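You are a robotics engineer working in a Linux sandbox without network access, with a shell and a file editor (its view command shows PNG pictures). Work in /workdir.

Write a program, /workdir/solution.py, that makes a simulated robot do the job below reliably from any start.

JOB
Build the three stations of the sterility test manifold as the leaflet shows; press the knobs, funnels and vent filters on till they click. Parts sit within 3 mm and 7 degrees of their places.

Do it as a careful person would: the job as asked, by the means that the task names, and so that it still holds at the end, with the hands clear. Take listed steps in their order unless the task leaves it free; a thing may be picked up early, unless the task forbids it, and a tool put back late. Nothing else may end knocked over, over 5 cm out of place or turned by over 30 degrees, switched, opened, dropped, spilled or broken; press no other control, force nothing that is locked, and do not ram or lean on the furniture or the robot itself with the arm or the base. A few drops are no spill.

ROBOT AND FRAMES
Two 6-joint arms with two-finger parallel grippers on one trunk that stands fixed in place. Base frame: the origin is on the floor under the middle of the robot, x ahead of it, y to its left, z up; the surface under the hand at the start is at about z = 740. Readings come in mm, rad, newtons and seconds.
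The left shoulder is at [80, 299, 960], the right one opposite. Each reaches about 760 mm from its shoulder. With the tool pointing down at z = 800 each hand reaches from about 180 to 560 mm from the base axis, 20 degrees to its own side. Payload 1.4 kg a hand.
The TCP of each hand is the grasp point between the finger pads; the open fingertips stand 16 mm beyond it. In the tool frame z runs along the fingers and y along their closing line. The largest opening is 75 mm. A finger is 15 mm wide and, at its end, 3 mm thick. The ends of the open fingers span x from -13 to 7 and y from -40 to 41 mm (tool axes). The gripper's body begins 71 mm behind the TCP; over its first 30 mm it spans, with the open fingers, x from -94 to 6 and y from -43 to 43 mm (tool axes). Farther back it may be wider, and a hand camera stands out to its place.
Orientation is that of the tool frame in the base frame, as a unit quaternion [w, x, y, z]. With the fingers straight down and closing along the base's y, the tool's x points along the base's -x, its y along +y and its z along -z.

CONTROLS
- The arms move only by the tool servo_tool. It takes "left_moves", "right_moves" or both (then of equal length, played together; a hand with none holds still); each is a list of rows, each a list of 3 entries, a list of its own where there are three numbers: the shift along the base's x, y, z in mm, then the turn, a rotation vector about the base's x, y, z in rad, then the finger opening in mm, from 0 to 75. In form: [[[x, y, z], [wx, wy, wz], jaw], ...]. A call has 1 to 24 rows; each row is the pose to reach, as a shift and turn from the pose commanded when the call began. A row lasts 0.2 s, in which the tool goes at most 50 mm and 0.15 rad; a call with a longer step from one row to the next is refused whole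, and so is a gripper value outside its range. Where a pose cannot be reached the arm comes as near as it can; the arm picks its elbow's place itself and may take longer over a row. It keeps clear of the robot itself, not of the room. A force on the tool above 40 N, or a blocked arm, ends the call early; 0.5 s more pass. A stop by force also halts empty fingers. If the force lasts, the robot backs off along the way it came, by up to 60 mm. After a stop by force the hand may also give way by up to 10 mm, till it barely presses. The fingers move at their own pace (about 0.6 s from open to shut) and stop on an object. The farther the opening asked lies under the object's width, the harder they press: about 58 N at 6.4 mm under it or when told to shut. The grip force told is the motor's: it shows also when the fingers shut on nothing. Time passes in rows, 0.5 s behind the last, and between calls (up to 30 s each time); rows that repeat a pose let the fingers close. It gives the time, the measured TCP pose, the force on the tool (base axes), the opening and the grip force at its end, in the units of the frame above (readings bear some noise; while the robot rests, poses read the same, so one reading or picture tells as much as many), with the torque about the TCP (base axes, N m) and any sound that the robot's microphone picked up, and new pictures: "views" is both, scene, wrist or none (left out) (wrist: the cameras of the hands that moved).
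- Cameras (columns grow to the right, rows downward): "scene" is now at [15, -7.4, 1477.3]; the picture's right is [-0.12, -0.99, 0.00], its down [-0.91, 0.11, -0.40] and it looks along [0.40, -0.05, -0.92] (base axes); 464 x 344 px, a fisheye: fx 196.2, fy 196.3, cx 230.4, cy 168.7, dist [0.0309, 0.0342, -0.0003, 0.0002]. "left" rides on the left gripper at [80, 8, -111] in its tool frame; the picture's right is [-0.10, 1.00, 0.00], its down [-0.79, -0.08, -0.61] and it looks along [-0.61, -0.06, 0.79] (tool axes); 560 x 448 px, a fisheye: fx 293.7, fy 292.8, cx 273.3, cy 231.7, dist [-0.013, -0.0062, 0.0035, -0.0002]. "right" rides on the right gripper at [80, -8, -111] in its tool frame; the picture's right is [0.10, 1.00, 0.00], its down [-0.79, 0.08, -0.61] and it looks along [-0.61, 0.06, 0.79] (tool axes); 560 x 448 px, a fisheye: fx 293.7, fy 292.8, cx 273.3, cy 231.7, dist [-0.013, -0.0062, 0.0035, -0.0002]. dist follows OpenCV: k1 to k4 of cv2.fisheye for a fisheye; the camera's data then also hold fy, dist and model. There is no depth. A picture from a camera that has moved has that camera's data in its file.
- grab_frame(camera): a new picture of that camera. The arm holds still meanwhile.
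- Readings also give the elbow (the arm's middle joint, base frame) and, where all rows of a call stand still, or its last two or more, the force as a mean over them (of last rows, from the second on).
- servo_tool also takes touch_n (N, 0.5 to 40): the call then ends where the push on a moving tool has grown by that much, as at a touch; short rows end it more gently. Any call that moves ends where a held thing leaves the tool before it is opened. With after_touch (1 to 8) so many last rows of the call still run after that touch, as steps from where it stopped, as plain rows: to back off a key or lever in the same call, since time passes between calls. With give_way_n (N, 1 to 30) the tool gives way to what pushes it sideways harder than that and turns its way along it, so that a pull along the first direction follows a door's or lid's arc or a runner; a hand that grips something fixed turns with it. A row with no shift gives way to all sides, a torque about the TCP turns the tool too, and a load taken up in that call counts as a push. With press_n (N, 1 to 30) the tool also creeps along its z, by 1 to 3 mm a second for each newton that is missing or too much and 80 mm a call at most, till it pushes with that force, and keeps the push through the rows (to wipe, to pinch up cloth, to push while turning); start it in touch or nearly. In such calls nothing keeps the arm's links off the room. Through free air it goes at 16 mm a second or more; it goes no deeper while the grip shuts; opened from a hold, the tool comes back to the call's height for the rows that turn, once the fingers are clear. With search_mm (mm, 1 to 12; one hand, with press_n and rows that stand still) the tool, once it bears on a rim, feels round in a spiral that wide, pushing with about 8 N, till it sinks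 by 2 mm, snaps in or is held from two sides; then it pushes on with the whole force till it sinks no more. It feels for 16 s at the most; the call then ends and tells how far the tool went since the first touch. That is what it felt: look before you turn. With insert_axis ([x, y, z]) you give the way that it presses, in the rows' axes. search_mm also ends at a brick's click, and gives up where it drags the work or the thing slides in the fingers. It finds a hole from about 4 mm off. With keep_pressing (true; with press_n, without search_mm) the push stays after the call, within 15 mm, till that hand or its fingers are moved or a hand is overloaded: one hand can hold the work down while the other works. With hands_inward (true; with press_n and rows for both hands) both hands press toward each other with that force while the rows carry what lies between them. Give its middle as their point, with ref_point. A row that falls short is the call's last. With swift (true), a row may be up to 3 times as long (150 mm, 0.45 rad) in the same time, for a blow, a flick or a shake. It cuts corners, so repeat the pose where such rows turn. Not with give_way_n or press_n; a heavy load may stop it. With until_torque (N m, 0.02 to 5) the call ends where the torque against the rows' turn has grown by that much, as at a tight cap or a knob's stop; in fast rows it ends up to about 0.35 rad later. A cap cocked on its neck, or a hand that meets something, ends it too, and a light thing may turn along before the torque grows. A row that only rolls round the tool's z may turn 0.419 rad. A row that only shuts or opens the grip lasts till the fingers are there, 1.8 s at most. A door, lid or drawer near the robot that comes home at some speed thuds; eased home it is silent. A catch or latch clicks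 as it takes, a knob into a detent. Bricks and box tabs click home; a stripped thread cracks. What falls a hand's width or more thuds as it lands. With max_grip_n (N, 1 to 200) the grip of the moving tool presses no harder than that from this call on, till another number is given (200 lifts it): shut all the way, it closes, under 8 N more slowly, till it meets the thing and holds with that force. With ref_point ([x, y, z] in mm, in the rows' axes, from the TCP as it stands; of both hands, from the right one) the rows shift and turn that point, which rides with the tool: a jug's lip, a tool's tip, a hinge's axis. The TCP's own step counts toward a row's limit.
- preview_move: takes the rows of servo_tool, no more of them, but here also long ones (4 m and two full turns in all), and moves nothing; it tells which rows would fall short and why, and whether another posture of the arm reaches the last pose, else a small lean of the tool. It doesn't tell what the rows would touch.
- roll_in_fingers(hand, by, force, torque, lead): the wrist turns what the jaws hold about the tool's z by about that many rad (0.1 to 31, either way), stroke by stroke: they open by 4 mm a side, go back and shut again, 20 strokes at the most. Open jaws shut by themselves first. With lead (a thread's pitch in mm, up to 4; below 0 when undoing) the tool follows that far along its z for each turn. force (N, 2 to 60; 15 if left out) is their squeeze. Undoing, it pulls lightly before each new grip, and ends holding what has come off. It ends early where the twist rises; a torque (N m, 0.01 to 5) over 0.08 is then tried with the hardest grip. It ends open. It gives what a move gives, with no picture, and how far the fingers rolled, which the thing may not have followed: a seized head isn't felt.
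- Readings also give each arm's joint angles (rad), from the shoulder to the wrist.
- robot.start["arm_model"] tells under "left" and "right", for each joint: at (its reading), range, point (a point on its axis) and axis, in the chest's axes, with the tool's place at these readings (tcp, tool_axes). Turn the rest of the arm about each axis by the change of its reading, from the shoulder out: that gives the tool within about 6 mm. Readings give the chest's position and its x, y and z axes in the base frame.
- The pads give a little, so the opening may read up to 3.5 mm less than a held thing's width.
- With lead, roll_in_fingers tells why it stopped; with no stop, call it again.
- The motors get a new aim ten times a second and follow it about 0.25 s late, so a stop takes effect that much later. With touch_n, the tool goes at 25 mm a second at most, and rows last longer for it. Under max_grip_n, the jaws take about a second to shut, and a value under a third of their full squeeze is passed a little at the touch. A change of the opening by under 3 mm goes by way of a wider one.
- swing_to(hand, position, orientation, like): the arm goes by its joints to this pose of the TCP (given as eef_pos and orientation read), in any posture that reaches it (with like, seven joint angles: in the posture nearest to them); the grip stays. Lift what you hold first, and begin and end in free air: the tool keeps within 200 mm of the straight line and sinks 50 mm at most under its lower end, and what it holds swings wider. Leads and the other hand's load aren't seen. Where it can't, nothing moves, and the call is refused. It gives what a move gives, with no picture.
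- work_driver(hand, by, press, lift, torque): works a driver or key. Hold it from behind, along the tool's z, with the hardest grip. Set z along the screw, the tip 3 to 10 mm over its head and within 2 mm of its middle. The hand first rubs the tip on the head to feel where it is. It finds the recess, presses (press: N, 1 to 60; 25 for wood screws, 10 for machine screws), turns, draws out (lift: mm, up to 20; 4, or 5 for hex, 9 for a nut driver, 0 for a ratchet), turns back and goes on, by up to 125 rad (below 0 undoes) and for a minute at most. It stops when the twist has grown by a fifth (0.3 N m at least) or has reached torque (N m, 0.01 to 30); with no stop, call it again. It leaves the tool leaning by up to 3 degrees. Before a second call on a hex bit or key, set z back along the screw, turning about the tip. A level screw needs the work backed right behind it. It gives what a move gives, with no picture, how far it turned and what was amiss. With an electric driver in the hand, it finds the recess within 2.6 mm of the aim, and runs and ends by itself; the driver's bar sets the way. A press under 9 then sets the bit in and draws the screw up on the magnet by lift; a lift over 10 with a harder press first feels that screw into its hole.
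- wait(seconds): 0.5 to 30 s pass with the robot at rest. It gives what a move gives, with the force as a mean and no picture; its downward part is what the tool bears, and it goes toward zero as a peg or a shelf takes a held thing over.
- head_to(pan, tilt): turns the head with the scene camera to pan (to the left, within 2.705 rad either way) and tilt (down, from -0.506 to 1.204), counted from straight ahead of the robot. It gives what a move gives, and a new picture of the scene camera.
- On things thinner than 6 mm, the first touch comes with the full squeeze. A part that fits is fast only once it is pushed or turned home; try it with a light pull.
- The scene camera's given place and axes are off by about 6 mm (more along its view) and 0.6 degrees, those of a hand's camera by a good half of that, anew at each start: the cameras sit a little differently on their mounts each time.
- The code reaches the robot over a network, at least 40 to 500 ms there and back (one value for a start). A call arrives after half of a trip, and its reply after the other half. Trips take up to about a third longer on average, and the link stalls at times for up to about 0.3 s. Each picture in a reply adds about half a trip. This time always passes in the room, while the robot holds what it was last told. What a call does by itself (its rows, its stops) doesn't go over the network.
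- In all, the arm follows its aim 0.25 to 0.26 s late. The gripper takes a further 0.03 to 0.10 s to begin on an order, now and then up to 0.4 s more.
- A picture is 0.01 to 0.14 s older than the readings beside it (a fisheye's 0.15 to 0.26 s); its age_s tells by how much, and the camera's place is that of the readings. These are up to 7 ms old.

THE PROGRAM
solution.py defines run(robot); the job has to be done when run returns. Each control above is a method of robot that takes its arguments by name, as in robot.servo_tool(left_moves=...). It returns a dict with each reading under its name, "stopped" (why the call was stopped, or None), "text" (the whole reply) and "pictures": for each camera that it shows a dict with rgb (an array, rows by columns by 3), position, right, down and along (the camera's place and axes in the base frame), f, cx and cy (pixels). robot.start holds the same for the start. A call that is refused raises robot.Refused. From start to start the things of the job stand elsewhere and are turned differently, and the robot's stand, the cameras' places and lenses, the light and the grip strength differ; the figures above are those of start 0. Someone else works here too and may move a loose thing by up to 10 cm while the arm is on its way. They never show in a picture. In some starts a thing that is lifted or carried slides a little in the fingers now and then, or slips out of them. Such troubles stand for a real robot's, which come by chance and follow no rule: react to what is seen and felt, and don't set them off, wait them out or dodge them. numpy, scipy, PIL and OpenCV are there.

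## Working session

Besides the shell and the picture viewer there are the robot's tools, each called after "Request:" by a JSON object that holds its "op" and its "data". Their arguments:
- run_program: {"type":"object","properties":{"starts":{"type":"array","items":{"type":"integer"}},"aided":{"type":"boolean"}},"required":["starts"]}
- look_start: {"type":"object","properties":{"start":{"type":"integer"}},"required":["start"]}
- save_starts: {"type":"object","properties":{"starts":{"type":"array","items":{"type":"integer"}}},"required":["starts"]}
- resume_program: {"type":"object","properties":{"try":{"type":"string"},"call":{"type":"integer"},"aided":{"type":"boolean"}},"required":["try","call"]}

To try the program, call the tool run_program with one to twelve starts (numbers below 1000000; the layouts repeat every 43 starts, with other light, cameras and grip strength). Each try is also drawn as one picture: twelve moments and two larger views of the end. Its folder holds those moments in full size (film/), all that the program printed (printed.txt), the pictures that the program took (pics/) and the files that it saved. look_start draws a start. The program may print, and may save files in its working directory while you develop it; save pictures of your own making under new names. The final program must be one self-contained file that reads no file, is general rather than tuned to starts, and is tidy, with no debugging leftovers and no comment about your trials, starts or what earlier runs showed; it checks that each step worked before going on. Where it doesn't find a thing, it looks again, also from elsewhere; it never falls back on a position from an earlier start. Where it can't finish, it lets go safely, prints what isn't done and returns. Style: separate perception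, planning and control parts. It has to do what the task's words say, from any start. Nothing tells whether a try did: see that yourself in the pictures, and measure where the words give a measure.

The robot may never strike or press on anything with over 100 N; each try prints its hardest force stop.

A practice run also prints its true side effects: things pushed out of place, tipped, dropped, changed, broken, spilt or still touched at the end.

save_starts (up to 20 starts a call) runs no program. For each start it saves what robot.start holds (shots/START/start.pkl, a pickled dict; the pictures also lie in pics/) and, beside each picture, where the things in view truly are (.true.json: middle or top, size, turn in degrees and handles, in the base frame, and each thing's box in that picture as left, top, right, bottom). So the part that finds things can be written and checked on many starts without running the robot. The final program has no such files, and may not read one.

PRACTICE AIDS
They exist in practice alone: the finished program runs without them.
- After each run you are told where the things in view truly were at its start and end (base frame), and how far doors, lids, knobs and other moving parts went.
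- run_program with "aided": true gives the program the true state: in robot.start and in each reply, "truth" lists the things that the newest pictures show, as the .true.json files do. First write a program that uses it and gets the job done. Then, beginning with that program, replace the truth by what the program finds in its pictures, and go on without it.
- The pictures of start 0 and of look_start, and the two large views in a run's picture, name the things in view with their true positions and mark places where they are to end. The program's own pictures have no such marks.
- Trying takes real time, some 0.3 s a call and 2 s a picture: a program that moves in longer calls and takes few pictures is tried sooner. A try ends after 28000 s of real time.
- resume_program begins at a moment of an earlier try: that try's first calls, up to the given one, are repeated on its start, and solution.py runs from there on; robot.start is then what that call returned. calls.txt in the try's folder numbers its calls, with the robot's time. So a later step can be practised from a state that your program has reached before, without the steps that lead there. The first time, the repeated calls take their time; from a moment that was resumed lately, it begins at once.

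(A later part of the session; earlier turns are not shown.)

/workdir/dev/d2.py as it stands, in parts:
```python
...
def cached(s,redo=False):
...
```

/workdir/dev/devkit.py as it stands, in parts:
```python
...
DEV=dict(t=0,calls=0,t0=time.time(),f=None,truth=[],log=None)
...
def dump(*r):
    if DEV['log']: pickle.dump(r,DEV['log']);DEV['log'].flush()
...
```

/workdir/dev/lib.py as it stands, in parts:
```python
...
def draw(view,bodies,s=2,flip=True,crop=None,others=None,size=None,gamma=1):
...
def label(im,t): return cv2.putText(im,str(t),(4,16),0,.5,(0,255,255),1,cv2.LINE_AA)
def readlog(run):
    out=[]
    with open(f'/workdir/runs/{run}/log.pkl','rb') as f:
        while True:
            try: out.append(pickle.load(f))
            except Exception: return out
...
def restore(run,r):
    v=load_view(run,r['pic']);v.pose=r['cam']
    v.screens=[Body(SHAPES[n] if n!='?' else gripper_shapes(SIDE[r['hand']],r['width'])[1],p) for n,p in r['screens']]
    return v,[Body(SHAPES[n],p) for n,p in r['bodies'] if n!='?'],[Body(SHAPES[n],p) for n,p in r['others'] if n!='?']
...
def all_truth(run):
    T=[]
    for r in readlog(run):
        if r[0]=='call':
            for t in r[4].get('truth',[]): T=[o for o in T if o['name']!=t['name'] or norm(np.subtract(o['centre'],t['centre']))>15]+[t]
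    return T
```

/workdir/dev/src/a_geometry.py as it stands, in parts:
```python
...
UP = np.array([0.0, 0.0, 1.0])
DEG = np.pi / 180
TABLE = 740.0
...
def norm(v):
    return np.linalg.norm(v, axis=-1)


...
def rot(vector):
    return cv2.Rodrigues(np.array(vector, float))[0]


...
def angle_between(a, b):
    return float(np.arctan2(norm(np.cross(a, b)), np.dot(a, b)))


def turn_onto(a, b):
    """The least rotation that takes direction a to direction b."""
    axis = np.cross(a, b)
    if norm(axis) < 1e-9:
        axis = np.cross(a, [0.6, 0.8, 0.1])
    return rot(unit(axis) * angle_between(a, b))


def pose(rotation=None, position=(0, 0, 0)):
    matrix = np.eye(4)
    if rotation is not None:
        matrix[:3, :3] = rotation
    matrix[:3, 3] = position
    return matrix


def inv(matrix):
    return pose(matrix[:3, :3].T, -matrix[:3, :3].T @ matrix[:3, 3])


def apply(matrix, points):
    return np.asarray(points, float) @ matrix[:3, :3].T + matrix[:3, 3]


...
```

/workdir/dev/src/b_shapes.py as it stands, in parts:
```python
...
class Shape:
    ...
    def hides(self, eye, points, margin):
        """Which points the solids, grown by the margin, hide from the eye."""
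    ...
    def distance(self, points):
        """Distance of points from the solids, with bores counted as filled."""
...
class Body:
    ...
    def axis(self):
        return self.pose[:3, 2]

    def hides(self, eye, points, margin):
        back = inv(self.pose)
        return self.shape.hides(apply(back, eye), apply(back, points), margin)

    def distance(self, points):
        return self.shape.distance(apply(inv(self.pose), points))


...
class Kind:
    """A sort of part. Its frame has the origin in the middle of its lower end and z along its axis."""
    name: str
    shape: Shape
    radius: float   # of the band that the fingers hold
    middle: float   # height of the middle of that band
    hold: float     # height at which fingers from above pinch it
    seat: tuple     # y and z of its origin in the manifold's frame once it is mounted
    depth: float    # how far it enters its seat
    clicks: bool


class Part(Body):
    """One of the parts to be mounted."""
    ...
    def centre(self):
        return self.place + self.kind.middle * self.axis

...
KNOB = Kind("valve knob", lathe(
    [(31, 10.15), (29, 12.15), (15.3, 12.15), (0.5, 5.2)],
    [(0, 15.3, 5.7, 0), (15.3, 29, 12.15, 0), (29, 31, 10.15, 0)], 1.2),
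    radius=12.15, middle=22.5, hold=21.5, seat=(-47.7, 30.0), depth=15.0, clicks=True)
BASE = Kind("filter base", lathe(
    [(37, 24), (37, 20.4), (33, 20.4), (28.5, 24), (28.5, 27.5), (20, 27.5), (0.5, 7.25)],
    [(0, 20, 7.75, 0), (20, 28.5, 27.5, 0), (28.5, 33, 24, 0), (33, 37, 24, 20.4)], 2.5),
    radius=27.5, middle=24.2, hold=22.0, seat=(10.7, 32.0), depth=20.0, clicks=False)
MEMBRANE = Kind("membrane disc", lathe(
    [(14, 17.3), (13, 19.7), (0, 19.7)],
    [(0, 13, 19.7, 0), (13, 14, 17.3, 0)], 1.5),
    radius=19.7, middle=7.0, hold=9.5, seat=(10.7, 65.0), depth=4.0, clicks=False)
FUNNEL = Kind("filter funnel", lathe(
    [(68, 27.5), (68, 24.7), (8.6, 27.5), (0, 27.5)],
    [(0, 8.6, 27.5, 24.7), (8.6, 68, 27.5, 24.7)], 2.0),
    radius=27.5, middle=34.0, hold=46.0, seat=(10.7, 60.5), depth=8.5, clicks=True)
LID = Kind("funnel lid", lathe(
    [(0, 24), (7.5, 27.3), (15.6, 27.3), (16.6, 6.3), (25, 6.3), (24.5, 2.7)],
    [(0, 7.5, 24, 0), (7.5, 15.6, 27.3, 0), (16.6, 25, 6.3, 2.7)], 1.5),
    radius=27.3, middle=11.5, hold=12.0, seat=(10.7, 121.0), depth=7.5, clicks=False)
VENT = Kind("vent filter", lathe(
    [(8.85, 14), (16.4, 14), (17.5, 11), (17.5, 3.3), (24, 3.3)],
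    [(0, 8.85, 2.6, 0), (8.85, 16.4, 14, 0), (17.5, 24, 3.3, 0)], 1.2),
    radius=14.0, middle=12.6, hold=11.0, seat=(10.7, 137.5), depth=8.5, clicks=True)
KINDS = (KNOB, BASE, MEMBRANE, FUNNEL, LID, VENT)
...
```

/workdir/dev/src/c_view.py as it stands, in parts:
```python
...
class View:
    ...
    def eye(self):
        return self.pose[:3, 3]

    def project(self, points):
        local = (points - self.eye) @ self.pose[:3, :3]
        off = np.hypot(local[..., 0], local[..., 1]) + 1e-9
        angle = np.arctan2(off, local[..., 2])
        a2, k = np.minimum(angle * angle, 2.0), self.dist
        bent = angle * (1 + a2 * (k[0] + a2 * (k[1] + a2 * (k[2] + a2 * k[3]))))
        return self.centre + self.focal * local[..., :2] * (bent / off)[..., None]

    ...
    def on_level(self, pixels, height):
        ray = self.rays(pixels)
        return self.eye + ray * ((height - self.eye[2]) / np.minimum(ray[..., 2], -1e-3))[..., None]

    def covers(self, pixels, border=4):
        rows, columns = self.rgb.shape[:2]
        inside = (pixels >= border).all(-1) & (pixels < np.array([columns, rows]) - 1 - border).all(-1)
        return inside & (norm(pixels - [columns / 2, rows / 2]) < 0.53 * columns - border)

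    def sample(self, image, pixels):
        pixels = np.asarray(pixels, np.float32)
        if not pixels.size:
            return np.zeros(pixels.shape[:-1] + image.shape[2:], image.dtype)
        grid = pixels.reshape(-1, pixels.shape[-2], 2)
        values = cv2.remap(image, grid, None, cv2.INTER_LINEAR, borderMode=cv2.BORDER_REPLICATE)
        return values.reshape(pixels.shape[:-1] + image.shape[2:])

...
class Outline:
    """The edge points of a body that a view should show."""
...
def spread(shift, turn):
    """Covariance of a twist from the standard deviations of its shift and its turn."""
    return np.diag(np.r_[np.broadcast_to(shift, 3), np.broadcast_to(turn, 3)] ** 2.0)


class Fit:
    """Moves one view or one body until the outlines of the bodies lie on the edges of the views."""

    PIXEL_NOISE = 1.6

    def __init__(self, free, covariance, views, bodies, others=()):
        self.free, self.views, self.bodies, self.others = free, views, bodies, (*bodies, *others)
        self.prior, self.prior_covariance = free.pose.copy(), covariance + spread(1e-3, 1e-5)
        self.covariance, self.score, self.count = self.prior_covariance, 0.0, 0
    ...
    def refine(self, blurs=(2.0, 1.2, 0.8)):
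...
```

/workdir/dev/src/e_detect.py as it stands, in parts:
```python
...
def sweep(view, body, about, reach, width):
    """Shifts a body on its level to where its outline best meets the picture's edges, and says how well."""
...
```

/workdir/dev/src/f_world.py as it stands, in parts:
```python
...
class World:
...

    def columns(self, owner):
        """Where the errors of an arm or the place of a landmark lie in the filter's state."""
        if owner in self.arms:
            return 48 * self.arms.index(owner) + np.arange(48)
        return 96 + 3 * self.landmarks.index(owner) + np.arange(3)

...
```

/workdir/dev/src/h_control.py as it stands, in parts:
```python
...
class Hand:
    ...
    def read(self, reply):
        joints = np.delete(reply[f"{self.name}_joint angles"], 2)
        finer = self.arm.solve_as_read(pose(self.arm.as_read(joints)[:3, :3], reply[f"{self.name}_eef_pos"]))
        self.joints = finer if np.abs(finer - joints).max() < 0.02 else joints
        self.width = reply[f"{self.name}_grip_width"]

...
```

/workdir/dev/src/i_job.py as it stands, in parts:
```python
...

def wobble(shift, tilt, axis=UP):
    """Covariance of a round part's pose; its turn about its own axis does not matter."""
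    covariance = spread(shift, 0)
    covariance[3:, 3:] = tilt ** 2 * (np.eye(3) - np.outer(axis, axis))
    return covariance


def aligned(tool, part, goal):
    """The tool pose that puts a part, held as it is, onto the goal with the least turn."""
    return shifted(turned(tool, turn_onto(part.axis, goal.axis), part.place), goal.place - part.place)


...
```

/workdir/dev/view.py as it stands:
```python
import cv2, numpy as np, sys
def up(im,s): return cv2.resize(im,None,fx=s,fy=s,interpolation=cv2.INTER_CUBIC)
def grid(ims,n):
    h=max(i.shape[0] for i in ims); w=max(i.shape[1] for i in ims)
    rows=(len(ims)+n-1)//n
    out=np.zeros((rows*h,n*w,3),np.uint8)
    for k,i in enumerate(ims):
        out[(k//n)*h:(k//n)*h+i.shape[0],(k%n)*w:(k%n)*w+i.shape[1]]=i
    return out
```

View /workdir/v/a.png

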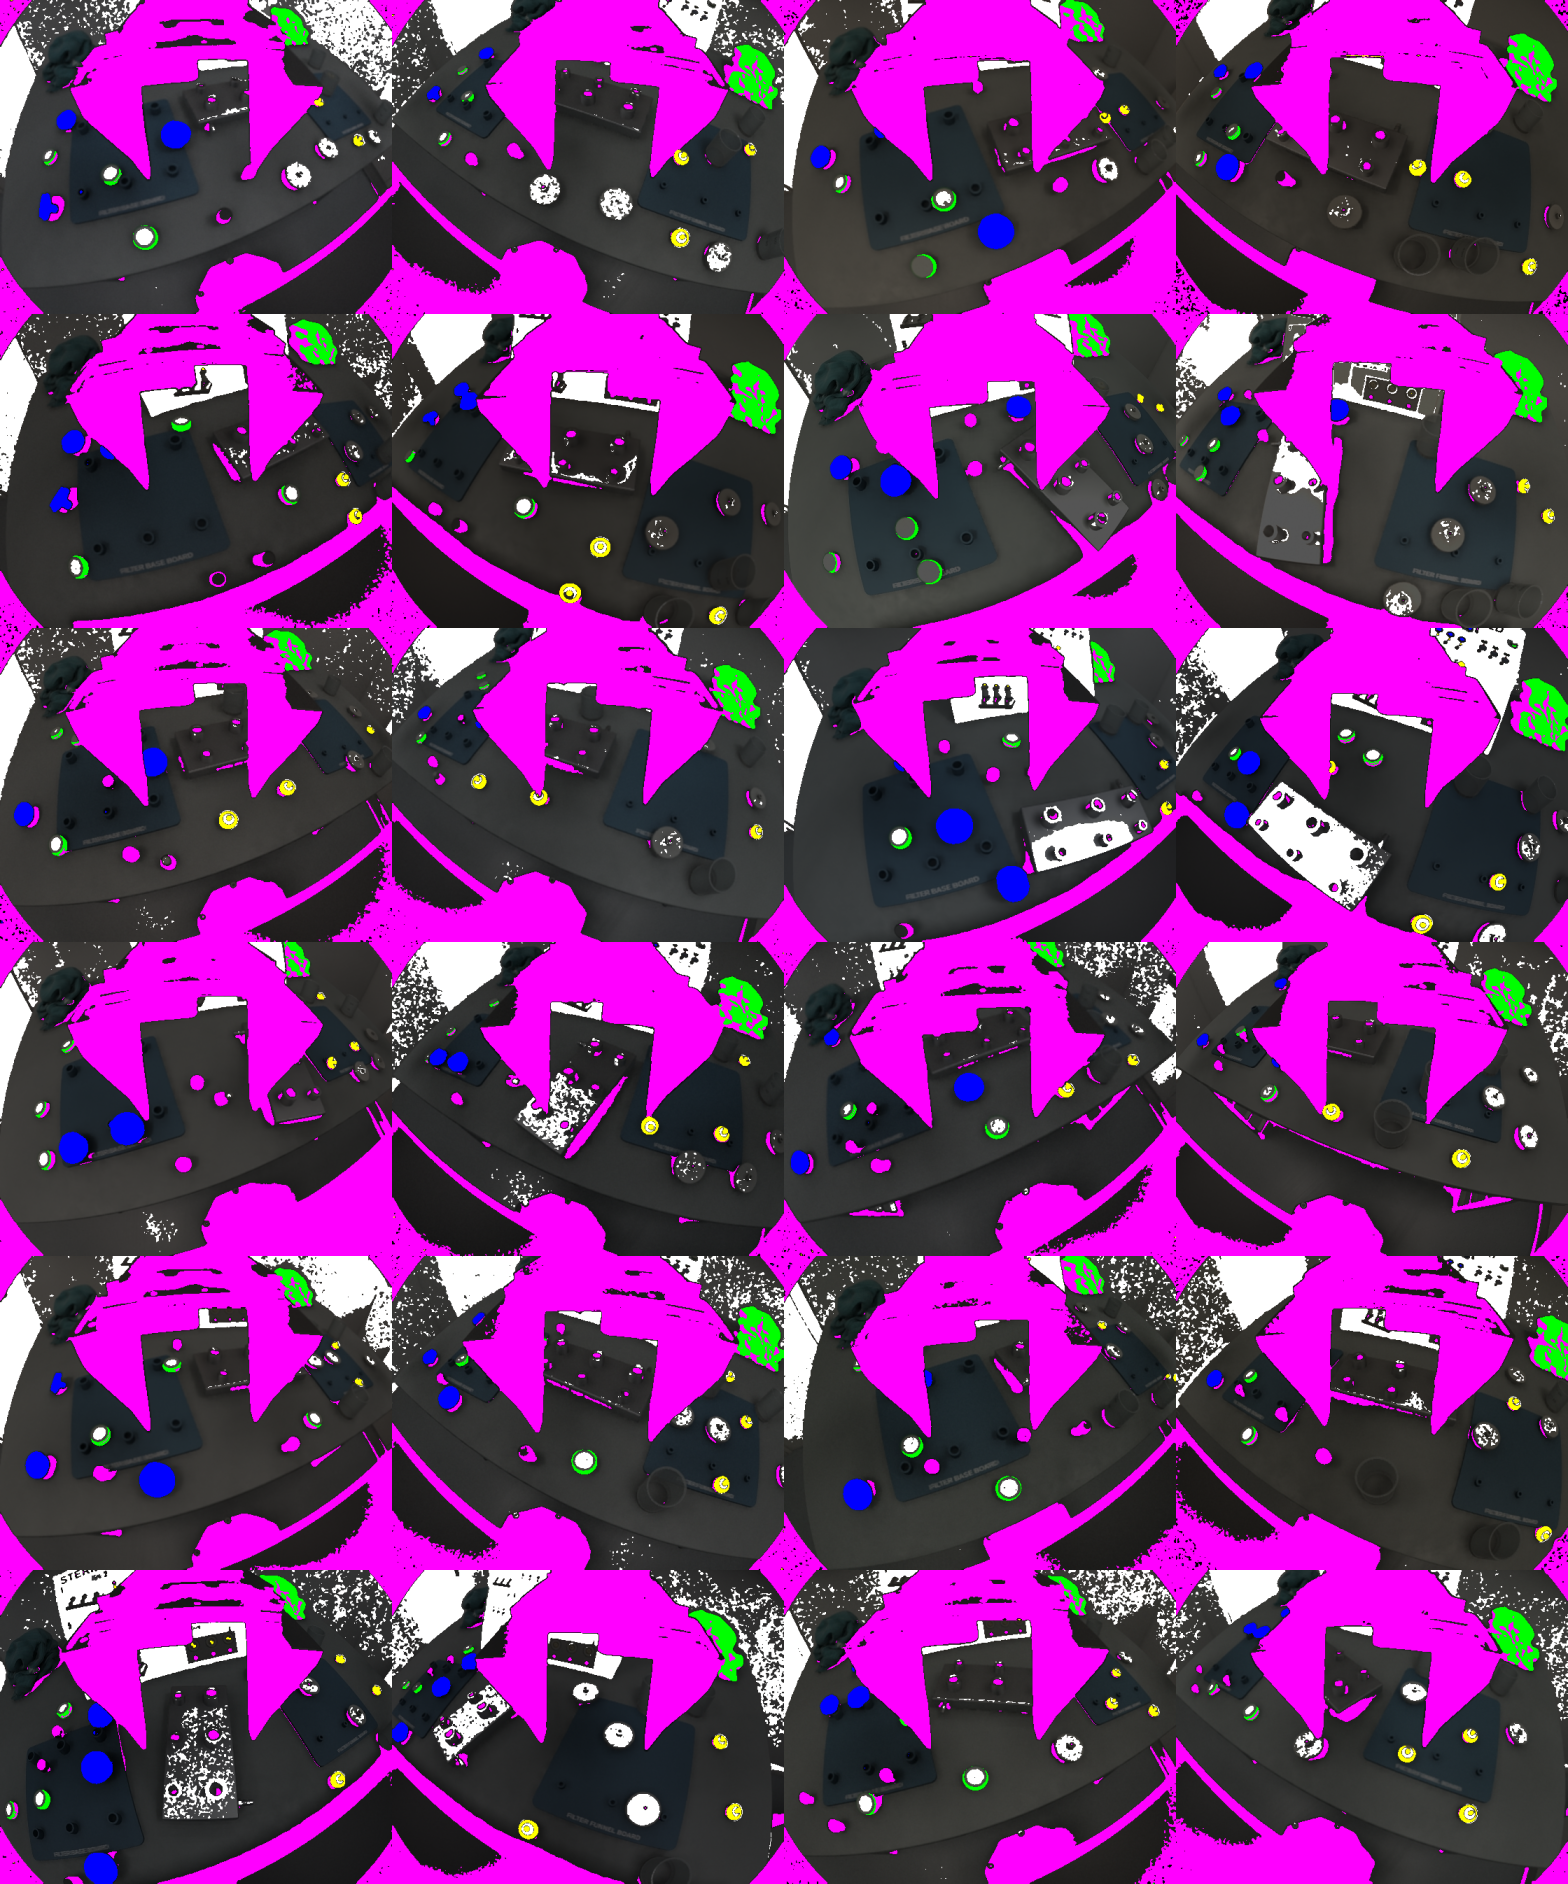

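```bash
cd /workdir/dev; cat >> src/e_detect.py <<'E'


def colour_masks(view):
    """For each kind, the pixels whose colour it may have, once the picture's grey is made neutral."""
    rgb = cv2.GaussianBlur(view.rgb.astype(np.float32), (0, 0), 1) + 4
    few = rgb[::6, ::6].reshape(-1, 3)
    greys = few[(few.min(1) > 0.78 * few.max(1)) & (few[:, 1] > np.percentile(few[:, 1], 45))]
    red, green, blue = cv2.split(np.log(rgb / np.median(greys if len(greys) else few, axis=0)))
    neutral = (np.abs(blue - red) < 0.2) & (np.abs(green - red) < 0.12)
    return {BASE: blue - green > 0.27, MEMBRANE: (green - red > 0.12) & (green - blue > 0.1),
            VENT: (red - blue > 0.28) & (red > green), KNOB: neutral & (green < -0.4),
            LID: neutral & (green > -0.5), FUNNEL: green > -1.2}


def colour_share(view, part):
    a = np.arange(0, 6.28, 0.2)
    band = apply(part.pose, np.c_[np.cos(a), np.sin(a), 0 * a] * 0.9 * part.kind.radius + part.kind.middle * UP)
    band = band[view.sees(band)]
    columns, rows = np.round(view.project(band)).astype(int).T
    return view.masks[part.kind][rows, columns].mean() if len(band) else 0.0


def resting(kind, axis, spot):
    """A part with its axis along a direction that rests on a level surface with its centre over a spot."""
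    _, _, z0, z1, outer, _ = kind.shape.tubes.T
    lowest = (np.minimum(z0 * axis[2], z1 * axis[2]) - outer * norm(axis[:2])).min()
    return Part(kind, pose(turn_onto(UP, axis), spot - kind.middle * axis * [1, 1, 0] - lowest * UP))


def directions(tilts, step=30):
    """Unit vectors all round at each tilt from upright; angles are in degrees."""
    return [rot(heading * UP) @ rot([0, tilt * DEG, 0]) @ UP for tilt in tilts
            for heading in np.linspace(0, 2 * np.pi, int(360 / step * np.sin(tilt * DEG) + 1.01), endpoint=False)]


def suspects(view, kind, tilts, world):
    """Rough poses at which one picture may show a part of a kind, each with a mark."""
    tile, found, things = 28, [], world.things()
    pixels = np.stack(np.meshgrid(*(np.arange(tile // 2, size, tile) for size in view.rgb.shape[1::-1])), -1).reshape(-1, 2)
    points = view.on_level(pixels, TABLE + kind.middle)
    share = cv2.blur(view.masks[kind].astype(np.float32), (tile + 8,) * 2)[pixels[:, 1], pixels[:, 0]]
    points = points[(share > 0.03) & (norm(points - view.eye) < 450) & world.on_table(points) & view.sees(points, things, -15)]
    for point in points:
        parts = [resting(kind, axis, world.floor(point)) for axis in directions(tilts)]
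        marks = [sweep(view, part, part.centre, tile // 2 + 2, 2) for part in parts]
        found += [(marks[k], parts[k]) for k in np.argsort(marks)[-2:]
                  if marks[k] > 0.1 and view.sees(parts[k].centre[None], things)[0] and colour_share(view, parts[k]) > kind.share]
    return found


def examine(part, views, things):
    """Fits a part to the views that show it and returns how well it fits and how much speaks for it."""
    near = sorted((view for view in views if len(Outline(view, part, things)) > 30), key=lambda view: norm(view.eye - part.centre))[:5]
    Fit(part, wobble((5, 5, 4), 10 * DEG, part), near, [part], things).refine((3.0, 2.0, 1.2))
    scores, weights = [], []
    for view in near:
        twin = Part(part.kind, part.pose)
        fit = Fit(twin, wobble(1.2, 1 * DEG, twin), [view], [twin], things).refine((1.2, 0.8))
        scores.append(fit.score * min(1, colour_share(view, twin) / part.kind.share))
        weights.append(fit.count * min(1, 250 / norm(view.eye - part.centre)) ** 2)
    score = np.dot(scores, weights) / (sum(weights) + 1e-9)
    return score, (score - 0.25) * np.sqrt(sum(weights))


def overlap(a, b):
    return min(a.distance(b.centre) - b.kind.radius / 2, b.distance(a.centre) - a.kind.radius / 2) < 0


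def find_parts(views, kind, tilts, world):
    """The parts of a kind that the views show apart from the known things, the surest first."""
    rough, things, judged, found = [], world.things(), [], []
    for mark, part in sorted((each for view in views for each in suspects(view, kind, tilts, world)), key=lambda each: -each[0]):
        alike = [other for other in rough if norm(other.centre - part.centre) < 0.5 * kind.radius + 5]
        if len(alike) < 5 and len(rough) < 40 and all(angle_between(other.axis, part.axis) > 35 * DEG for other in alike):
            rough.append(part)
            part.mark = mark  #D
    for part in rough:
        judged.append((*examine(part, views, [thing for thing in things if thing.distance(part.centre) < 150]), part))
    for score, evidence, part in sorted(judged, key=lambda each: -each[1]):
        part.score, part.evidence = score, evidence  #D
        if score > 0.25 and min(thing.distance(part.centre) for thing in things) > 3 and not any(overlap(part, other) for other in found):
            found.append(part)
    DEV["judged"] = judged  #D
    return found
E
python3 - <<'E'
s=open('src/c_view.py').read()
s=s.replace('''    def sample(self, image''','''    def sees(self, points, bodies=(), margin=0.0):
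        """Which points are in the picture and not behind the hand, what it holds, or the bodies."""
        seen = self.covers(self.project(points))
        for screen in self.screens:
            seen &= ~screen.hides(np.zeros(3), apply(inv(self.pose), points), 0.3)
        for body in bodies:
            seen &= ~body.hides(self.eye, points, margin)
        return seen

    def sample(self, image''')
s=s.replace('''class Fit:''','''def wobble(shift, tilt, part):
    """Covariance of the pose of a round part that may have shifted, and tilted about its centre."""
    covariance, lever = spread(shift, 0), np.eye(6)
    covariance[3:, 3:] = tilt ** 2 * (np.eye(3) - np.outer(part.axis, part.axis))
    lever[:3, 3:] = np.cross(np.eye(3), part.place - part.centre).T
    return lever @ covariance @ lever.T


class Fit:''')
open('src/c_view.py','w').write(s)
s=open('src/i_job.py').read()
i=s.index('def wobble');j=s.index('def aligned')
open('src/i_job.py','w').write(s[:i]+s[j:])
s=open('src/b_shapes.py').read()
s=s.replace('''    clicks: bool
''','''    clicks: bool
    rests: tuple    # tilts in degrees at which it can lie on a level surface
    share: float    # least share of its band that shows its colour
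''')
for d,r in (('depth=15.0, clicks=True','(0, 90, 180), share=0.6'),('depth=20.0, clicks=False','(0, 45, 180), share=0.7'),('depth=4.0, clicks=False','(0, 90, 180), share=0.25'),('60.5), depth=8.5, clicks=True','(0, 90, 180), share=0.7'),('depth=7.5, clicks=False','(0, 156), share=0.7'),('137.5), depth=8.5, clicks=True','(0, 36, 144, 180), share=0.5')):
    assert d in s
    s=s.replace(d,d+',\n    rests='+r)
open('src/b_shapes.py','w').write(s)
s=open('src/f_world.py').read()
s=s.replace('''    def columns(''','''    def on_table(self, points, margin=0.0):
        local = points - (self.boards[0].place + self.boards[1].place) / 2
        return (np.abs(local[..., 0] - 90) < 310 - margin) & (np.abs(local[..., 1]) < 600 - margin)

    def floor(self, point):
        """The spot on the table, a board or the manifold's block that lies under a point."""
        tops = [body.shape.hulls[0][5, 3] for body in self.landmarks if body.distance(np.r_[point[:2], TABLE + 3]) < 0]
        return np.r_[point[:2], TABLE + max(tops, default=0)]

    def columns(''')
open('src/f_world.py','w').write(s)
E
cat > d4.py <<'E'
__name__='x';exec(open('d2.py').read())
def gcentre(p): return p.place+p.axis*p.kind.shape.tubes[:,3].max()/2
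for s in map(int,sys.argv[1:]):
    run,w,V=cached(s);T=all_truth(run);t0=time.time()
    for v in V: v.masks=colour_masks(v)
    off=[t for t in T if t['name']=='filter manifold'][0]['centre']-w.manifold.place-[0,0,26]
    print('start',s)
    for kind in (BASE,MEMBRANE,VENT,LID,KNOB,FUNNEL):
        t0=time.time();F=find_parts(V,kind,kind.rests if kind not in (LID,FUNNEL) else (0,),w)
        out=[]
        for p in F[:5]:
            d=[(norm(t['centre']-gcentre(p)-off),t['tilt']) for t in T if t['name']==kind.name]
            d=min(d,default=(99,0));alt=max([e for sc,e,q in DEV['judged'] if overlap(p,q) and angle_between(p.axis,q.axis)>25*DEG],default=0)
            out.append(f"m{p.mark:.2f} s{p.score:.2f} e{p.evidence:.1f}/{alt:.1f} t{p.tilt/DEG:.0f}"+(f"({d[1]}) d{d[0]:.0f}" if d[0]<25 else f" ?{p.centre[:2].round()}"))
        print(f'  {kind.name[-6:]} {time.time()-t0:.0f}s',' | '.join(out));w.loose+=F[:3]
    pickle.dump([(p.kind.name,p.pose) for p in w.loose],open(f'/tmp/loose{s}.pkl','wb'))
    cv2.imwrite(f'../v/det{s}.png',grid([label(draw(v,w.loose,1,others=w.things()),v.number) for v in V],3))
E
python3 d4.py 1 4 6 8 12 15 > /tmp/o1 2>&1 & python3 d4.py 16 17 18 20 23 27 > /tmp/o2 2>&1; wait; cat /tmp/o1 /tmp/o2
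```

```text
start 1
  r base 2s m0.46 s0.53 e7.1/0.3 t1(0) d2 | m0.41 s0.52 e6.5/0.2 t47(45) d1 | m0.45 s0.51 e5.8/3.6 t1(0) d1
  e disc 1s m0.59 s0.58 e6.7/5.6 t1(0) d3 | m0.58 s0.53 e6.1/5.6 t4(0) d2 | m0.60 s0.54 e5.4/5.2 t173(0) d2
  filter 2s m0.61 s0.61 e9.1/8.5 t2(0) d2 | m0.54 s0.61 e7.3/6.4 t4 ?[ 551. -438.] | m0.59 s0.59 e5.2/5.0 t178(0) d4
  el lid 5s m0.58 s0.56 e7.4/0.0 t0(0) d3 | m0.57 s0.57 e7.3/0.0 t1(0) d3 | m0.57 s0.59 e7.3/0.0 t0(0) d2 | m0.32 s0.46 e4.1/-0.8 t4 ?[ 335. -512.] | m0.28 s0.39 e2.8/0.0 t3 ?[ 634. -442.]
  e knob 11s m0.61 s0.64 e8.0/5.1 t2(0) d1 | m0.63 s0.63 e7.3/4.2 t2(0) d3 | m0.53 s0.56 e4.5/3.7 t3(0) d0 | m0.42 s0.36 e1.4/3.7 t178(0) d17 | m0.18 s0.28 e0.3/0.4 t108 ?[560.  80.]
  funnel 6s m0.54 s0.72 e13.6/0.0 t1(0) d3 | m0.54 s0.62 e8.6/0.0 t1(0) d3 | m0.41 s0.60 e7.6/0.0 t1(0) d3 | m0.24 s0.26 e0.2/0.0 t8 ?[ 677. -193.]
start 4
  r base 2s m0.44 s0.59 e9.1/4.6 t3(0) d1 | m0.48 s0.56 e7.0/4.7 t1(0) d1 | m0.46 s0.54 e6.8/4.4 t2(0) d2
  e disc 2s m0.61 s0.53 e6.3/5.9 t3(0) d3 | m0.61 s0.59 e6.3/5.2 t3(0) d1 | m0.64 s0.56 e6.0/4.4 t1(0) d1 | m0.27 s0.42 e2.0/1.7 t159 ?[ 750. -406.] | m0.27 s0.39 e1.5/0.0 t173 ?[ 749. -503.]
  filter 2s m0.38 s0.63 e10.1/8.0 t3(0) d3 | m0.48 s0.61 e9.0/8.1 t36(36) d2 | m0.59 s0.61 e6.2/5.2 t2 ?[ 259. -460.]
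  el lid 5s m0.60 s0.67 e11.4/0.0 t1(0) d3 | m0.56 s0.63 e8.4/0.0 t0(0) d1 | m0.58 s0.57 e7.1/0.0 t1(0) d1 | m0.29 s0.41 e3.7/0.0 t8 ?[ 266. -318.] | m0.24 s0.38 e2.7/0.0 t14 ?[ 589. -437.]
  e knob 12s m0.64 s0.66 e8.4/5.3 t1(0) d1 | m0.54 s0.58 e4.7/3.5 t3(0) d3 | m0.47 s0.53 e4.5/4.0 t97(90) d2
  funnel 7s m0.48 s0.63 e10.4/0.0 t8(8) d1 | m0.49 s0.64 e9.2/0.0 t1(0) d2 | m0.48 s0.59 e8.0/0.0 t1 ?[ 589. -436.] | m0.28 s0.33 e1.3/0.0 t10 ?[ 764. -507.] | m0.34 s0.28 e0.7/0.0 t5 ?[254. 143.]
start 6
  r base 3s m0.44 s0.58 e9.2/6.2 t3(2) d2 | m0.46 s0.58 e8.8/6.2 t2(0) d3 | m0.41 s0.55 e7.8/2.1 t47(45) d3
  e disc 3s m0.51 s0.57 e7.2/5.6 t17(15) d2 | m0.58 s0.57 e7.1/5.9 t0(0) d2 | m0.58 s0.55 e6.3/5.1 t16(11) d3 | m0.21 s0.39 e1.8/1.1 t162 ?[ 691. -406.] | m0.32 s0.37 e1.2/0.5 t87 ?[ 686. -537.]
  filter 1s m0.59 s0.54 e5.9/5.8 t1(0) d0 | m0.56 s0.56 e5.5/5.3 t2 ?[ 179. -149.] | m0.60 s0.42 e2.6/2.2 t177(0) d4
  el lid 5s m0.59 s0.64 e9.9/0.0 t0(0) d3 | m0.54 s0.54 e7.0/0.0 t1(0) d2 | m0.59 s0.55 e6.8/0.0 t2(2) d1 | m0.29 s0.36 e2.3/0.0 t5 ?[ 190. -290.] | m0.24 s0.33 e1.9/0.0 t3 ?[ 265. -382.]
  e knob 14s m0.59 s0.62 e7.2/4.1 t3(0) d2 | m0.60 s0.63 e6.2/3.2 t2(0) d2 | m0.57 s0.62 e5.5/2.4 t3(0) d1 | m0.27 s0.27 e0.3/-1.3 t157(0) d17 | m0.24 s0.27 e0.3/-0.7 t90 ?[399. 360.]
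  funnel 7s m0.48 s0.63 e10.0/0.0 t1(0) d2 | m0.47 s0.64 e8.6/0.0 t0(0) d1 | m0.51 s0.62 e6.2/0.0 t1(0) d2 | m0.22 s0.31 e1.0/0.0 t6 ?[ 733. -529.] | m0.22 s0.27 e0.3/0.0 t8 ?[ 700. -448.]
start 8
  r base 3s m0.50 s0.66 e12.0/0.8 t3(2) d3 | m0.54 s0.63 e9.9/5.5 t2(0) d3 | m0.51 s0.58 e7.1/2.0 t1(0) d2
  e disc 3s m0.65 s0.65 e7.1/6.5 t2(0) d3 | m0.64 s0.59 e6.1/5.0 t1(0) d2 | m0.67 s0.44 e3.3/3.1 t4(0) d2 | m0.30 s0.41 e2.0/1.9 t83 ?[ 730. -490.] | m0.26 s0.36 e1.5/1.6 t164 ?[ 693. -491.]
  filter 2s m0.59 s0.64 e9.0/7.8 t3(0) d4 | m0.51 s0.61 e8.7/7.5 t35(36) d3 | m0.56 s0.61 e8.3/6.7 t7 ?[ 388. -481.]
  el lid 5s m0.60 s0.65 e11.5/0.0 t0(0) d2 | m0.60 s0.61 e8.1/0.0 t2(2) d1 | m0.60 s0.60 e7.2/0.0 t1(0) d2 | m0.29 s0.42 e4.3/0.0 t2 ?[ 467. -192.] | m0.29 s0.41 e3.3/-1.0 t4 ?[ 196. -299.]
  e knob 14s m0.67 s0.68 e9.5/5.9 t2(0) d3 | m0.65 s0.67 e8.7/5.1 t4(0) d2 | m0.62 s0.67 e8.5/5.8 t3(0) d2 | m0.28 s0.35 e1.3/-0.3 t79 ?[ 154. -228.] | m0.30 s0.34 e1.1/0.0 t106 ?[426. -12.]
  funnel 7s m0.49 s0.61 e10.7/0.0 t1(0) d1 | m0.49 s0.66 e9.7/0.0 t0(0) d1 | m0.43 s0.62 e7.8/0.0 t6 ?[ 212. -394.] | m0.28 s0.33 e1.5/0.0 t7 ?[ 693. -389.] | m0.26 s0.31 e1.2/0.0 t4 ?[ 706. -442.]
start 12
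  r base 3s m0.47 s0.62 e9.8/2.8 t1(0) d2 | m0.49 s0.57 e8.3/6.9 t2(0) d3 | m0.46 s0.58 e7.3/4.5 t1(0) d2
  e disc 1s m0.61 s0.61 e6.8/5.6 t3(0) d2 | m0.61 s0.62 e6.2/5.0 t3(0) d3 | m0.61 s0.51 e5.2/4.6 t4(0) d2 | m0.32 s0.37 e1.6/1.3 t97 ?[ 788. -381.] | m0.29 s0.39 e1.6/1.3 t168 ?[ 801. -456.]
  filter 2s m0.55 s0.57 e7.3/6.3 t3(0) d3 | m0.48 s0.62 e6.1/5.8 t177(0) d1 | m0.57 s0.58 e5.8/5.8 t179(0) d1
  el lid 5s m0.52 s0.60 e8.1/0.0 t8(9) d2 | m0.57 s0.57 e7.3/0.0 t1(0) d1 | m0.52 s0.54 e6.7/0.0 t1(0) d3 | m0.30 s0.41 e3.8/0.0 t1 ?[ 293. -364.] | m0.26 s0.36 e2.0/0.0 t10 ?[ 628. -471.]
  e knob 11s m0.62 s0.63 e7.2/4.4 t3(0) d2 | m0.62 s0.63 e6.5/2.8 t178(180) d2 | m0.52 s0.44 e4.1/3.1 t161(0) d14
  funnel 6s m0.52 s0.64 e11.1/0.0 t1(0) d1 | m0.37 s0.55 e6.1/0.0 t1(0) d2 | m0.40 s0.54 e5.4/0.0 t0(0) d1
start 15
  r base 2s m0.49 s0.61 e8.4/0.0 t0(0) d2 | m0.47 s0.58 e8.4/2.2 t2(0) d2 | m0.47 s0.56 e6.1/1.5 t47(45) d2
  e disc 3s m0.64 s0.62 e8.1/6.7 t3(0) d2 | m0.61 s0.60 e7.3/5.8 t2(0) d2 | m0.64 s0.52 e5.4/4.5 t2(0) d2 | m0.34 s0.44 e2.1/0.0 t85 ?[ 690. -535.] | m0.25 s0.35 e1.6/1.0 t96 ?[ 680. -424.]
  filter 2s m0.63 s0.62 e6.6/6.4 t175 ?[ 279. -355.] | m0.55 s0.63 e6.4/6.1 t179(0) d2 | m0.57 s0.58 e6.1/5.3 t5(0) d1
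  el lid 5s m0.62 s0.63 e8.2/0.0 t0(0) d2 | m0.59 s0.66 e8.0/0.0 t1(0) d2 | m0.56 s0.58 e7.6/0.0 t1(0) d3 | m0.34 s0.39 e3.5/0.0 t7 ?[ 447. -261.] | m0.25 s0.47 e3.4/0.0 t6 ?[ 288. -539.]
  e knob 12s m0.59 s0.64 e8.0/5.5 t2(0) d2 | m0.59 s0.63 e7.8/4.0 t3(0) d3 | m0.60 s0.63 e6.5/3.0 t3(0) d2 | m0.24 s0.33 e1.1/0.3 t83 ?[ 158. -147.] | m0.25 s0.32 e0.9/-0.3 t44 ?[ 165. -408.]
  funnel 5s m0.48 s0.65 e11.2/0.0 t1 ?[ 458. -415.] | m0.48 s0.63 e11.1/0.0 t1(0) d2 | m0.56 s0.62 e7.1/0.0 t1(0) d2 | m0.26 s0.32 e1.2/0.0 t12 ?[ 699. -446.] | m0.23 s0.32 e1.1/0.0 t2 ?[ 738. -524.]
start 16
  r base 2s m0.47 s0.60 e9.5/2.6 t1(0) d3 | m0.45 s0.60 e9.2/3.3 t1(0) d3 | m0.39 s0.55 e6.0/0.0 t46(45) d4
  e disc 1s m0.63 s0.59 e7.4/6.4 t3(0) d4 | m0.61 s0.61 e6.5/5.6 t4(0) d4 | m0.64 s0.48 e4.6/3.9 t4(0) d3 | m0.24 s0.34 e1.2/1.1 t96 ?[ 787. -373.]
  filter 2s m0.60 s0.63 e10.3/8.3 t1(0) d3 | m0.36 s0.60 e8.3/8.1 t35(36) d2 | m0.51 s0.56 e5.7/5.4 t7 ?[ 633. -414.]
  el lid 5s m0.54 s0.62 e8.6/0.0 t9(9) d2 | m0.52 s0.58 e7.8/0.0 t1(0) d3 | m0.56 s0.56 e6.6/0.0 t9(10) d2 | m0.27 s0.40 e3.4/0.0 t3 ?[ 546. -190.] | m0.21 s0.35 e2.1/0.0 t16 ?[ 545. -481.]
  e knob 12s m0.61 s0.64 e8.1/4.5 t2 ?[414. 121.] | m0.66 s0.64 e7.5/2.7 t2(0) d2 | m0.54 s0.53 e5.9/5.2 t93(90) d1 | m0.29 s0.26 e0.2/0.0 t97 ?[ 235. -508.]
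  funnel 7s m0.45 s0.63 e9.6/0.0 t0(0) d2 | m0.43 s0.57 e7.6/0.0 t1(0) d3 | m0.34 s0.52 e6.4/0.0 t1 ?[ 544. -481.]
start 17
  r base 2s m0.49 s0.53 e7.2/2.9 t2(0) d2 | m0.45 s0.49 e5.7/4.0 t0(0) d4 | m0.42 s0.44 e3.0/1.7 t6(0) d3
  e disc 1s m0.66 s0.55 e6.2/5.4 t3(0) d2 | m0.55 s0.57 e5.0/4.3 t3(0) d3 | m0.58 s0.47 e4.8/4.2 t2(0) d2
  filter 2s m0.59 s0.55 e6.3/5.4 t5 ?[ 339. -271.] | m0.55 s0.60 e5.8/5.1 t4(0) d3 | m0.51 s0.51 e5.5/5.3 t4(0) d3
  el lid 5s m0.63 s0.71 e12.1/0.0 t0(0) d3 | m0.57 s0.63 e9.8/0.0 t1(0) d4 | m0.52 s0.59 e7.4/0.0 t0(0) d5 | m0.28 s0.41 e3.9/-3.0 t1 ?[ 455. -196.] | m0.32 s0.40 e3.3/0.0 t2 ?[ 350. -148.]
  e knob 12s m0.56 s0.61 e8.3/5.9 t2(0) d3 | m0.50 s0.58 e8.2/1.9 t1(0) d2 | m0.57 s0.63 e7.8/5.2 t1(0) d3
  funnel 6s m0.52 s0.68 e12.4/0.0 t0(0) d3 | m0.53 s0.69 e11.6/0.0 t0 ?[ 575. -308.] | m0.48 s0.65 e10.0/0.0 t1(0) d3 | m0.37 s0.29 e1.1/0.0 t2 ?[ 483. -321.] | m0.35 s0.26 e0.1/0.0 t9 ?[516.  46.]
start 18
  r base 2s m0.48 s0.57 e7.5/4.6 t1(0) d4 | m0.50 s0.54 e6.8/4.9 t2(0) d3 | m0.39 s0.51 e5.6/0.0 t47(45) d4
  e disc 2s m0.59 s0.60 e6.9/5.7 t1(0) d2 | m0.63 s0.50 e5.9/4.8 t2(0) d3 | m0.58 s0.56 e5.5/5.3 t2(0) d3 | m0.28 s0.41 e2.2/1.5 t96 ?[ 791. -437.]
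  filter 2s m0.58 s0.64 e8.8/7.9 t4 ?[ 511. -408.] | m0.56 s0.59 e8.0/7.3 t3(0) d1 | m0.51 s0.43 e3.5/2.9 t5(0) d1
  el lid 5s m0.59 s0.69 e11.9/0.0 t1(0) d2 | m0.59 s0.67 e10.8/0.0 t1(0) d1 | m0.53 s0.59 e7.6/0.0 t1(0) d1 | m0.27 s0.42 e4.0/0.0 t4 ?[ 565. -302.] | m0.15 s0.40 e3.3/0.0 t3 ?[ 307. -248.]
  e knob 12s m0.63 s0.66 e8.4/5.5 t1(0) d2 | m0.55 s0.59 e6.6/4.3 t2(0) d4 | m0.53 s0.59 e5.6/4.2 t1(0) d2 | m0.32 s0.26 e0.2/0.9 t93(0) d19
  funnel 6s m0.49 s0.66 e11.2/0.0 t0(0) d1 | m0.44 s0.63 e9.9/0.0 t1(0) d2 | m0.29 s0.52 e5.8/0.0 t7 ?[ 575. -477.] | m0.31 s0.27 e0.7/0.0 t3 ?[ 465. -252.] | m0.28 s0.27 e0.4/0.0 t6 ?[300. 194.]
start 20
  r base 2s m0.45 s0.60 e9.0/-0.2 t2(3) d3 | m0.49 s0.56 e7.9/2.1 t4(0) d4 | m0.46 s0.55 e6.0/2.9 t2(0) d4
  e disc 2s m0.62 s0.62 e7.4/5.6 t2(0) d3 | m0.59 s0.57 e6.0/5.5 t4(0) d5 | m0.62 s0.49 e5.1/4.4 t2(0) d3 | m0.28 s0.38 e1.7/1.5 t94 ?[ 751. -475.] | m0.28 s0.40 e1.6/1.5 t95 ?[ 769. -450.]
  filter 1s m0.22 s0.62 e8.5/7.5 t5 ?[ 533. -345.] | m0.58 s0.61 e5.5/4.8 t3(0) d4 | m0.58 s0.58 e5.4/5.1 t31(36) d2
  el lid 5s m0.60 s0.68 e11.3/0.0 t0(0) d2 | m0.54 s0.62 e8.5/0.0 t1(0) d2 | m0.49 s0.55 e6.4/0.0 t0(0) d2 | m0.29 s0.41 e3.1/0.0 t12 ?[ 603. -481.] | m0.30 s0.36 e2.5/0.0 t3 ?[ 250. -336.]
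  e knob 12s m0.61 s0.62 e7.9/3.2 t2(0) d2 | m0.63 s0.63 e7.5/4.7 t3(0) d2 | m0.53 s0.59 e6.5/0.2 t2(0) d3 | m0.26 s0.27 e0.2/0.0 t99 ?[505.  40.]
  funnel 7s m0.52 s0.67 e10.6/0.0 t1(0) d3 | m0.51 s0.63 e9.8/0.0 t1(0) d2 | m0.36 s0.60 e6.7/0.0 t1(0) d2
start 23
  r base 3s m0.46 s0.65 e10.9/6.8 t3(2) d1 | m0.49 s0.65 e10.0/3.7 t1(0) d1 | m0.48 s0.61 e7.6/0.2 t2(0) d1
  e disc 3s m0.60 s0.63 e8.0/6.6 t4(0) d1 | m0.61 s0.63 e6.5/5.8 t3(0) d1 | m0.64 s0.53 e5.3/4.7 t3(0) d1 | m0.31 s0.39 e1.7/1.7 t176 ?[ 713. -255.] | m0.33 s0.34 e1.1/0.0 t99 ?[ 778. -464.]
  filter 2s m0.58 s0.65 e9.3/7.9 t3(0) d1 | m0.56 s0.57 e7.0/5.9 t1(0) d1 | m0.27 s0.53 e4.7/4.7 t6 ?[198. -84.]
  el lid 5s m0.59 s0.62 e9.5/0.0 t1(0) d2 | m0.53 s0.59 e8.2/0.0 t1(0) d2 | m0.61 s0.60 e7.8/0.0 t0(0) d2 | m0.24 s0.35 e2.3/0.0 t7 ?[ 500. -201.] | m0.28 s0.34 e2.2/0.0 t17 ?[ 540. -301.]
  e knob 15s m0.58 s0.65 e8.8/2.8 t2(0) d1 | m0.55 s0.63 e8.4/5.1 t1(0) d1 | m0.65 s0.69 e6.5/3.5 t3(0) d2 | m0.27 s0.27 e0.3/-0.5 t96 ?[ 158. -241.] | m0.24 s0.26 e0.2/-0.7 t86(0) d24
  funnel 6s m0.49 s0.64 e11.3/0.0 t1(0) d2 | m0.36 s0.58 e9.6/0.0 t8(9) d2 | m0.48 s0.67 e9.0/0.0 t0(0) d1 | m0.22 s0.35 e1.9/0.0 t9 ?[ 710. -304.] | m0.28 s0.29 e0.7/0.0 t12 ?[202. 339.]
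start 27
  r base 2s m0.45 s0.58 e8.1/4.5 t5(4) d2 | m0.47 s0.56 e7.3/3.6 t4(2) d2 | m0.47 s0.56 e5.6/2.9 t2(0) d3
  e disc 3s m0.63 s0.61 e7.3/5.8 t1(0) d2 | m0.58 s0.55 e6.8/5.1 t15(12) d2 | m0.60 s0.48 e4.7/4.0 t2(0) d1 | m0.30 s0.37 e1.6/1.1 t93 ?[ 788. -332.] | m0.24 s0.36 e1.5/1.3 t96 ?[ 785. -397.]
  filter 2s m0.63 s0.67 e8.5/8.1 t180 ?[ 448. -282.] | m0.62 s0.65 e6.8/6.0 t179(0) d3 | m0.55 s0.58 e5.4/4.4 t179(0) d4
  el lid 5s m0.51 s0.57 e7.8/0.0 t2(0) d3 | m0.55 s0.56 e7.6/0.0 t0(0) d2 | m0.57 s0.57 e7.6/0.0 t2(0) d2 | m0.29 s0.37 e2.6/0.0 t3 ?[ 641. -261.] | m0.27 s0.38 e2.4/0.0 t11 ?[ 635. -348.]
  e knob 11s m0.59 s0.63 e7.7/4.1 t0(0) d2 | m0.64 s0.65 e7.1/5.0 t2(0) d2 | m0.62 s0.63 e6.4/3.8 t4(0) d1 | m0.20 s0.27 e0.3/0.0 t78 ?[811. 449.]
  funnel 5s m0.41 s0.56 e7.3/0.0 t1(0) d3 | m0.40 s0.55 e7.0/0.0 t1(0) d4 | m0.28 s0.55 e6.7/0.0 t11 ?[ 597. -157.] | m0.22 s0.34 e1.5/0.0 t14 ?[ 791. -351.]
```

```bash
cd /workdir/dev; cat > d5.py <<'E'
exec(open('lib.py').read())
run='009_start0';F=[r[1] for r in readlog(run) if r[0]=='fit']
ims=[]
for pic in (26,57,93,169,208,238):
    r=[f for f in F if f['pic']==pic][0];v,B,O=restore(run,r)
    c=v.project(B[0].centre);rad=int(np.abs(Outline(v,B[0]).pixels-c).max()+6)
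    a=cv2.getRectSubPix(v.rgb[:,:,::-1].copy(),(2*rad,2*rad),tuple(map(float,c)));a=(255*(a/a.max())**.7).astype(np.uint8)
    ims.append(cv2.resize(a,(560,560),interpolation=cv2.INTER_CUBIC)[::-1,::-1])
cv2.imwrite('../v/a.png',grid(ims,3))
E
python3 d5.py
```

```text
Traceback (most recent call last):
  File "/workdir/dev/d5.py", line 6, in <module>
    c=v.project(B[0].centre);rad=int(np.abs(Outline(v,B[0]).pixels-c).max()+6)
                ^^^^^^^^^^^
AttributeError: 'Body' object has no attribute 'centre'
```

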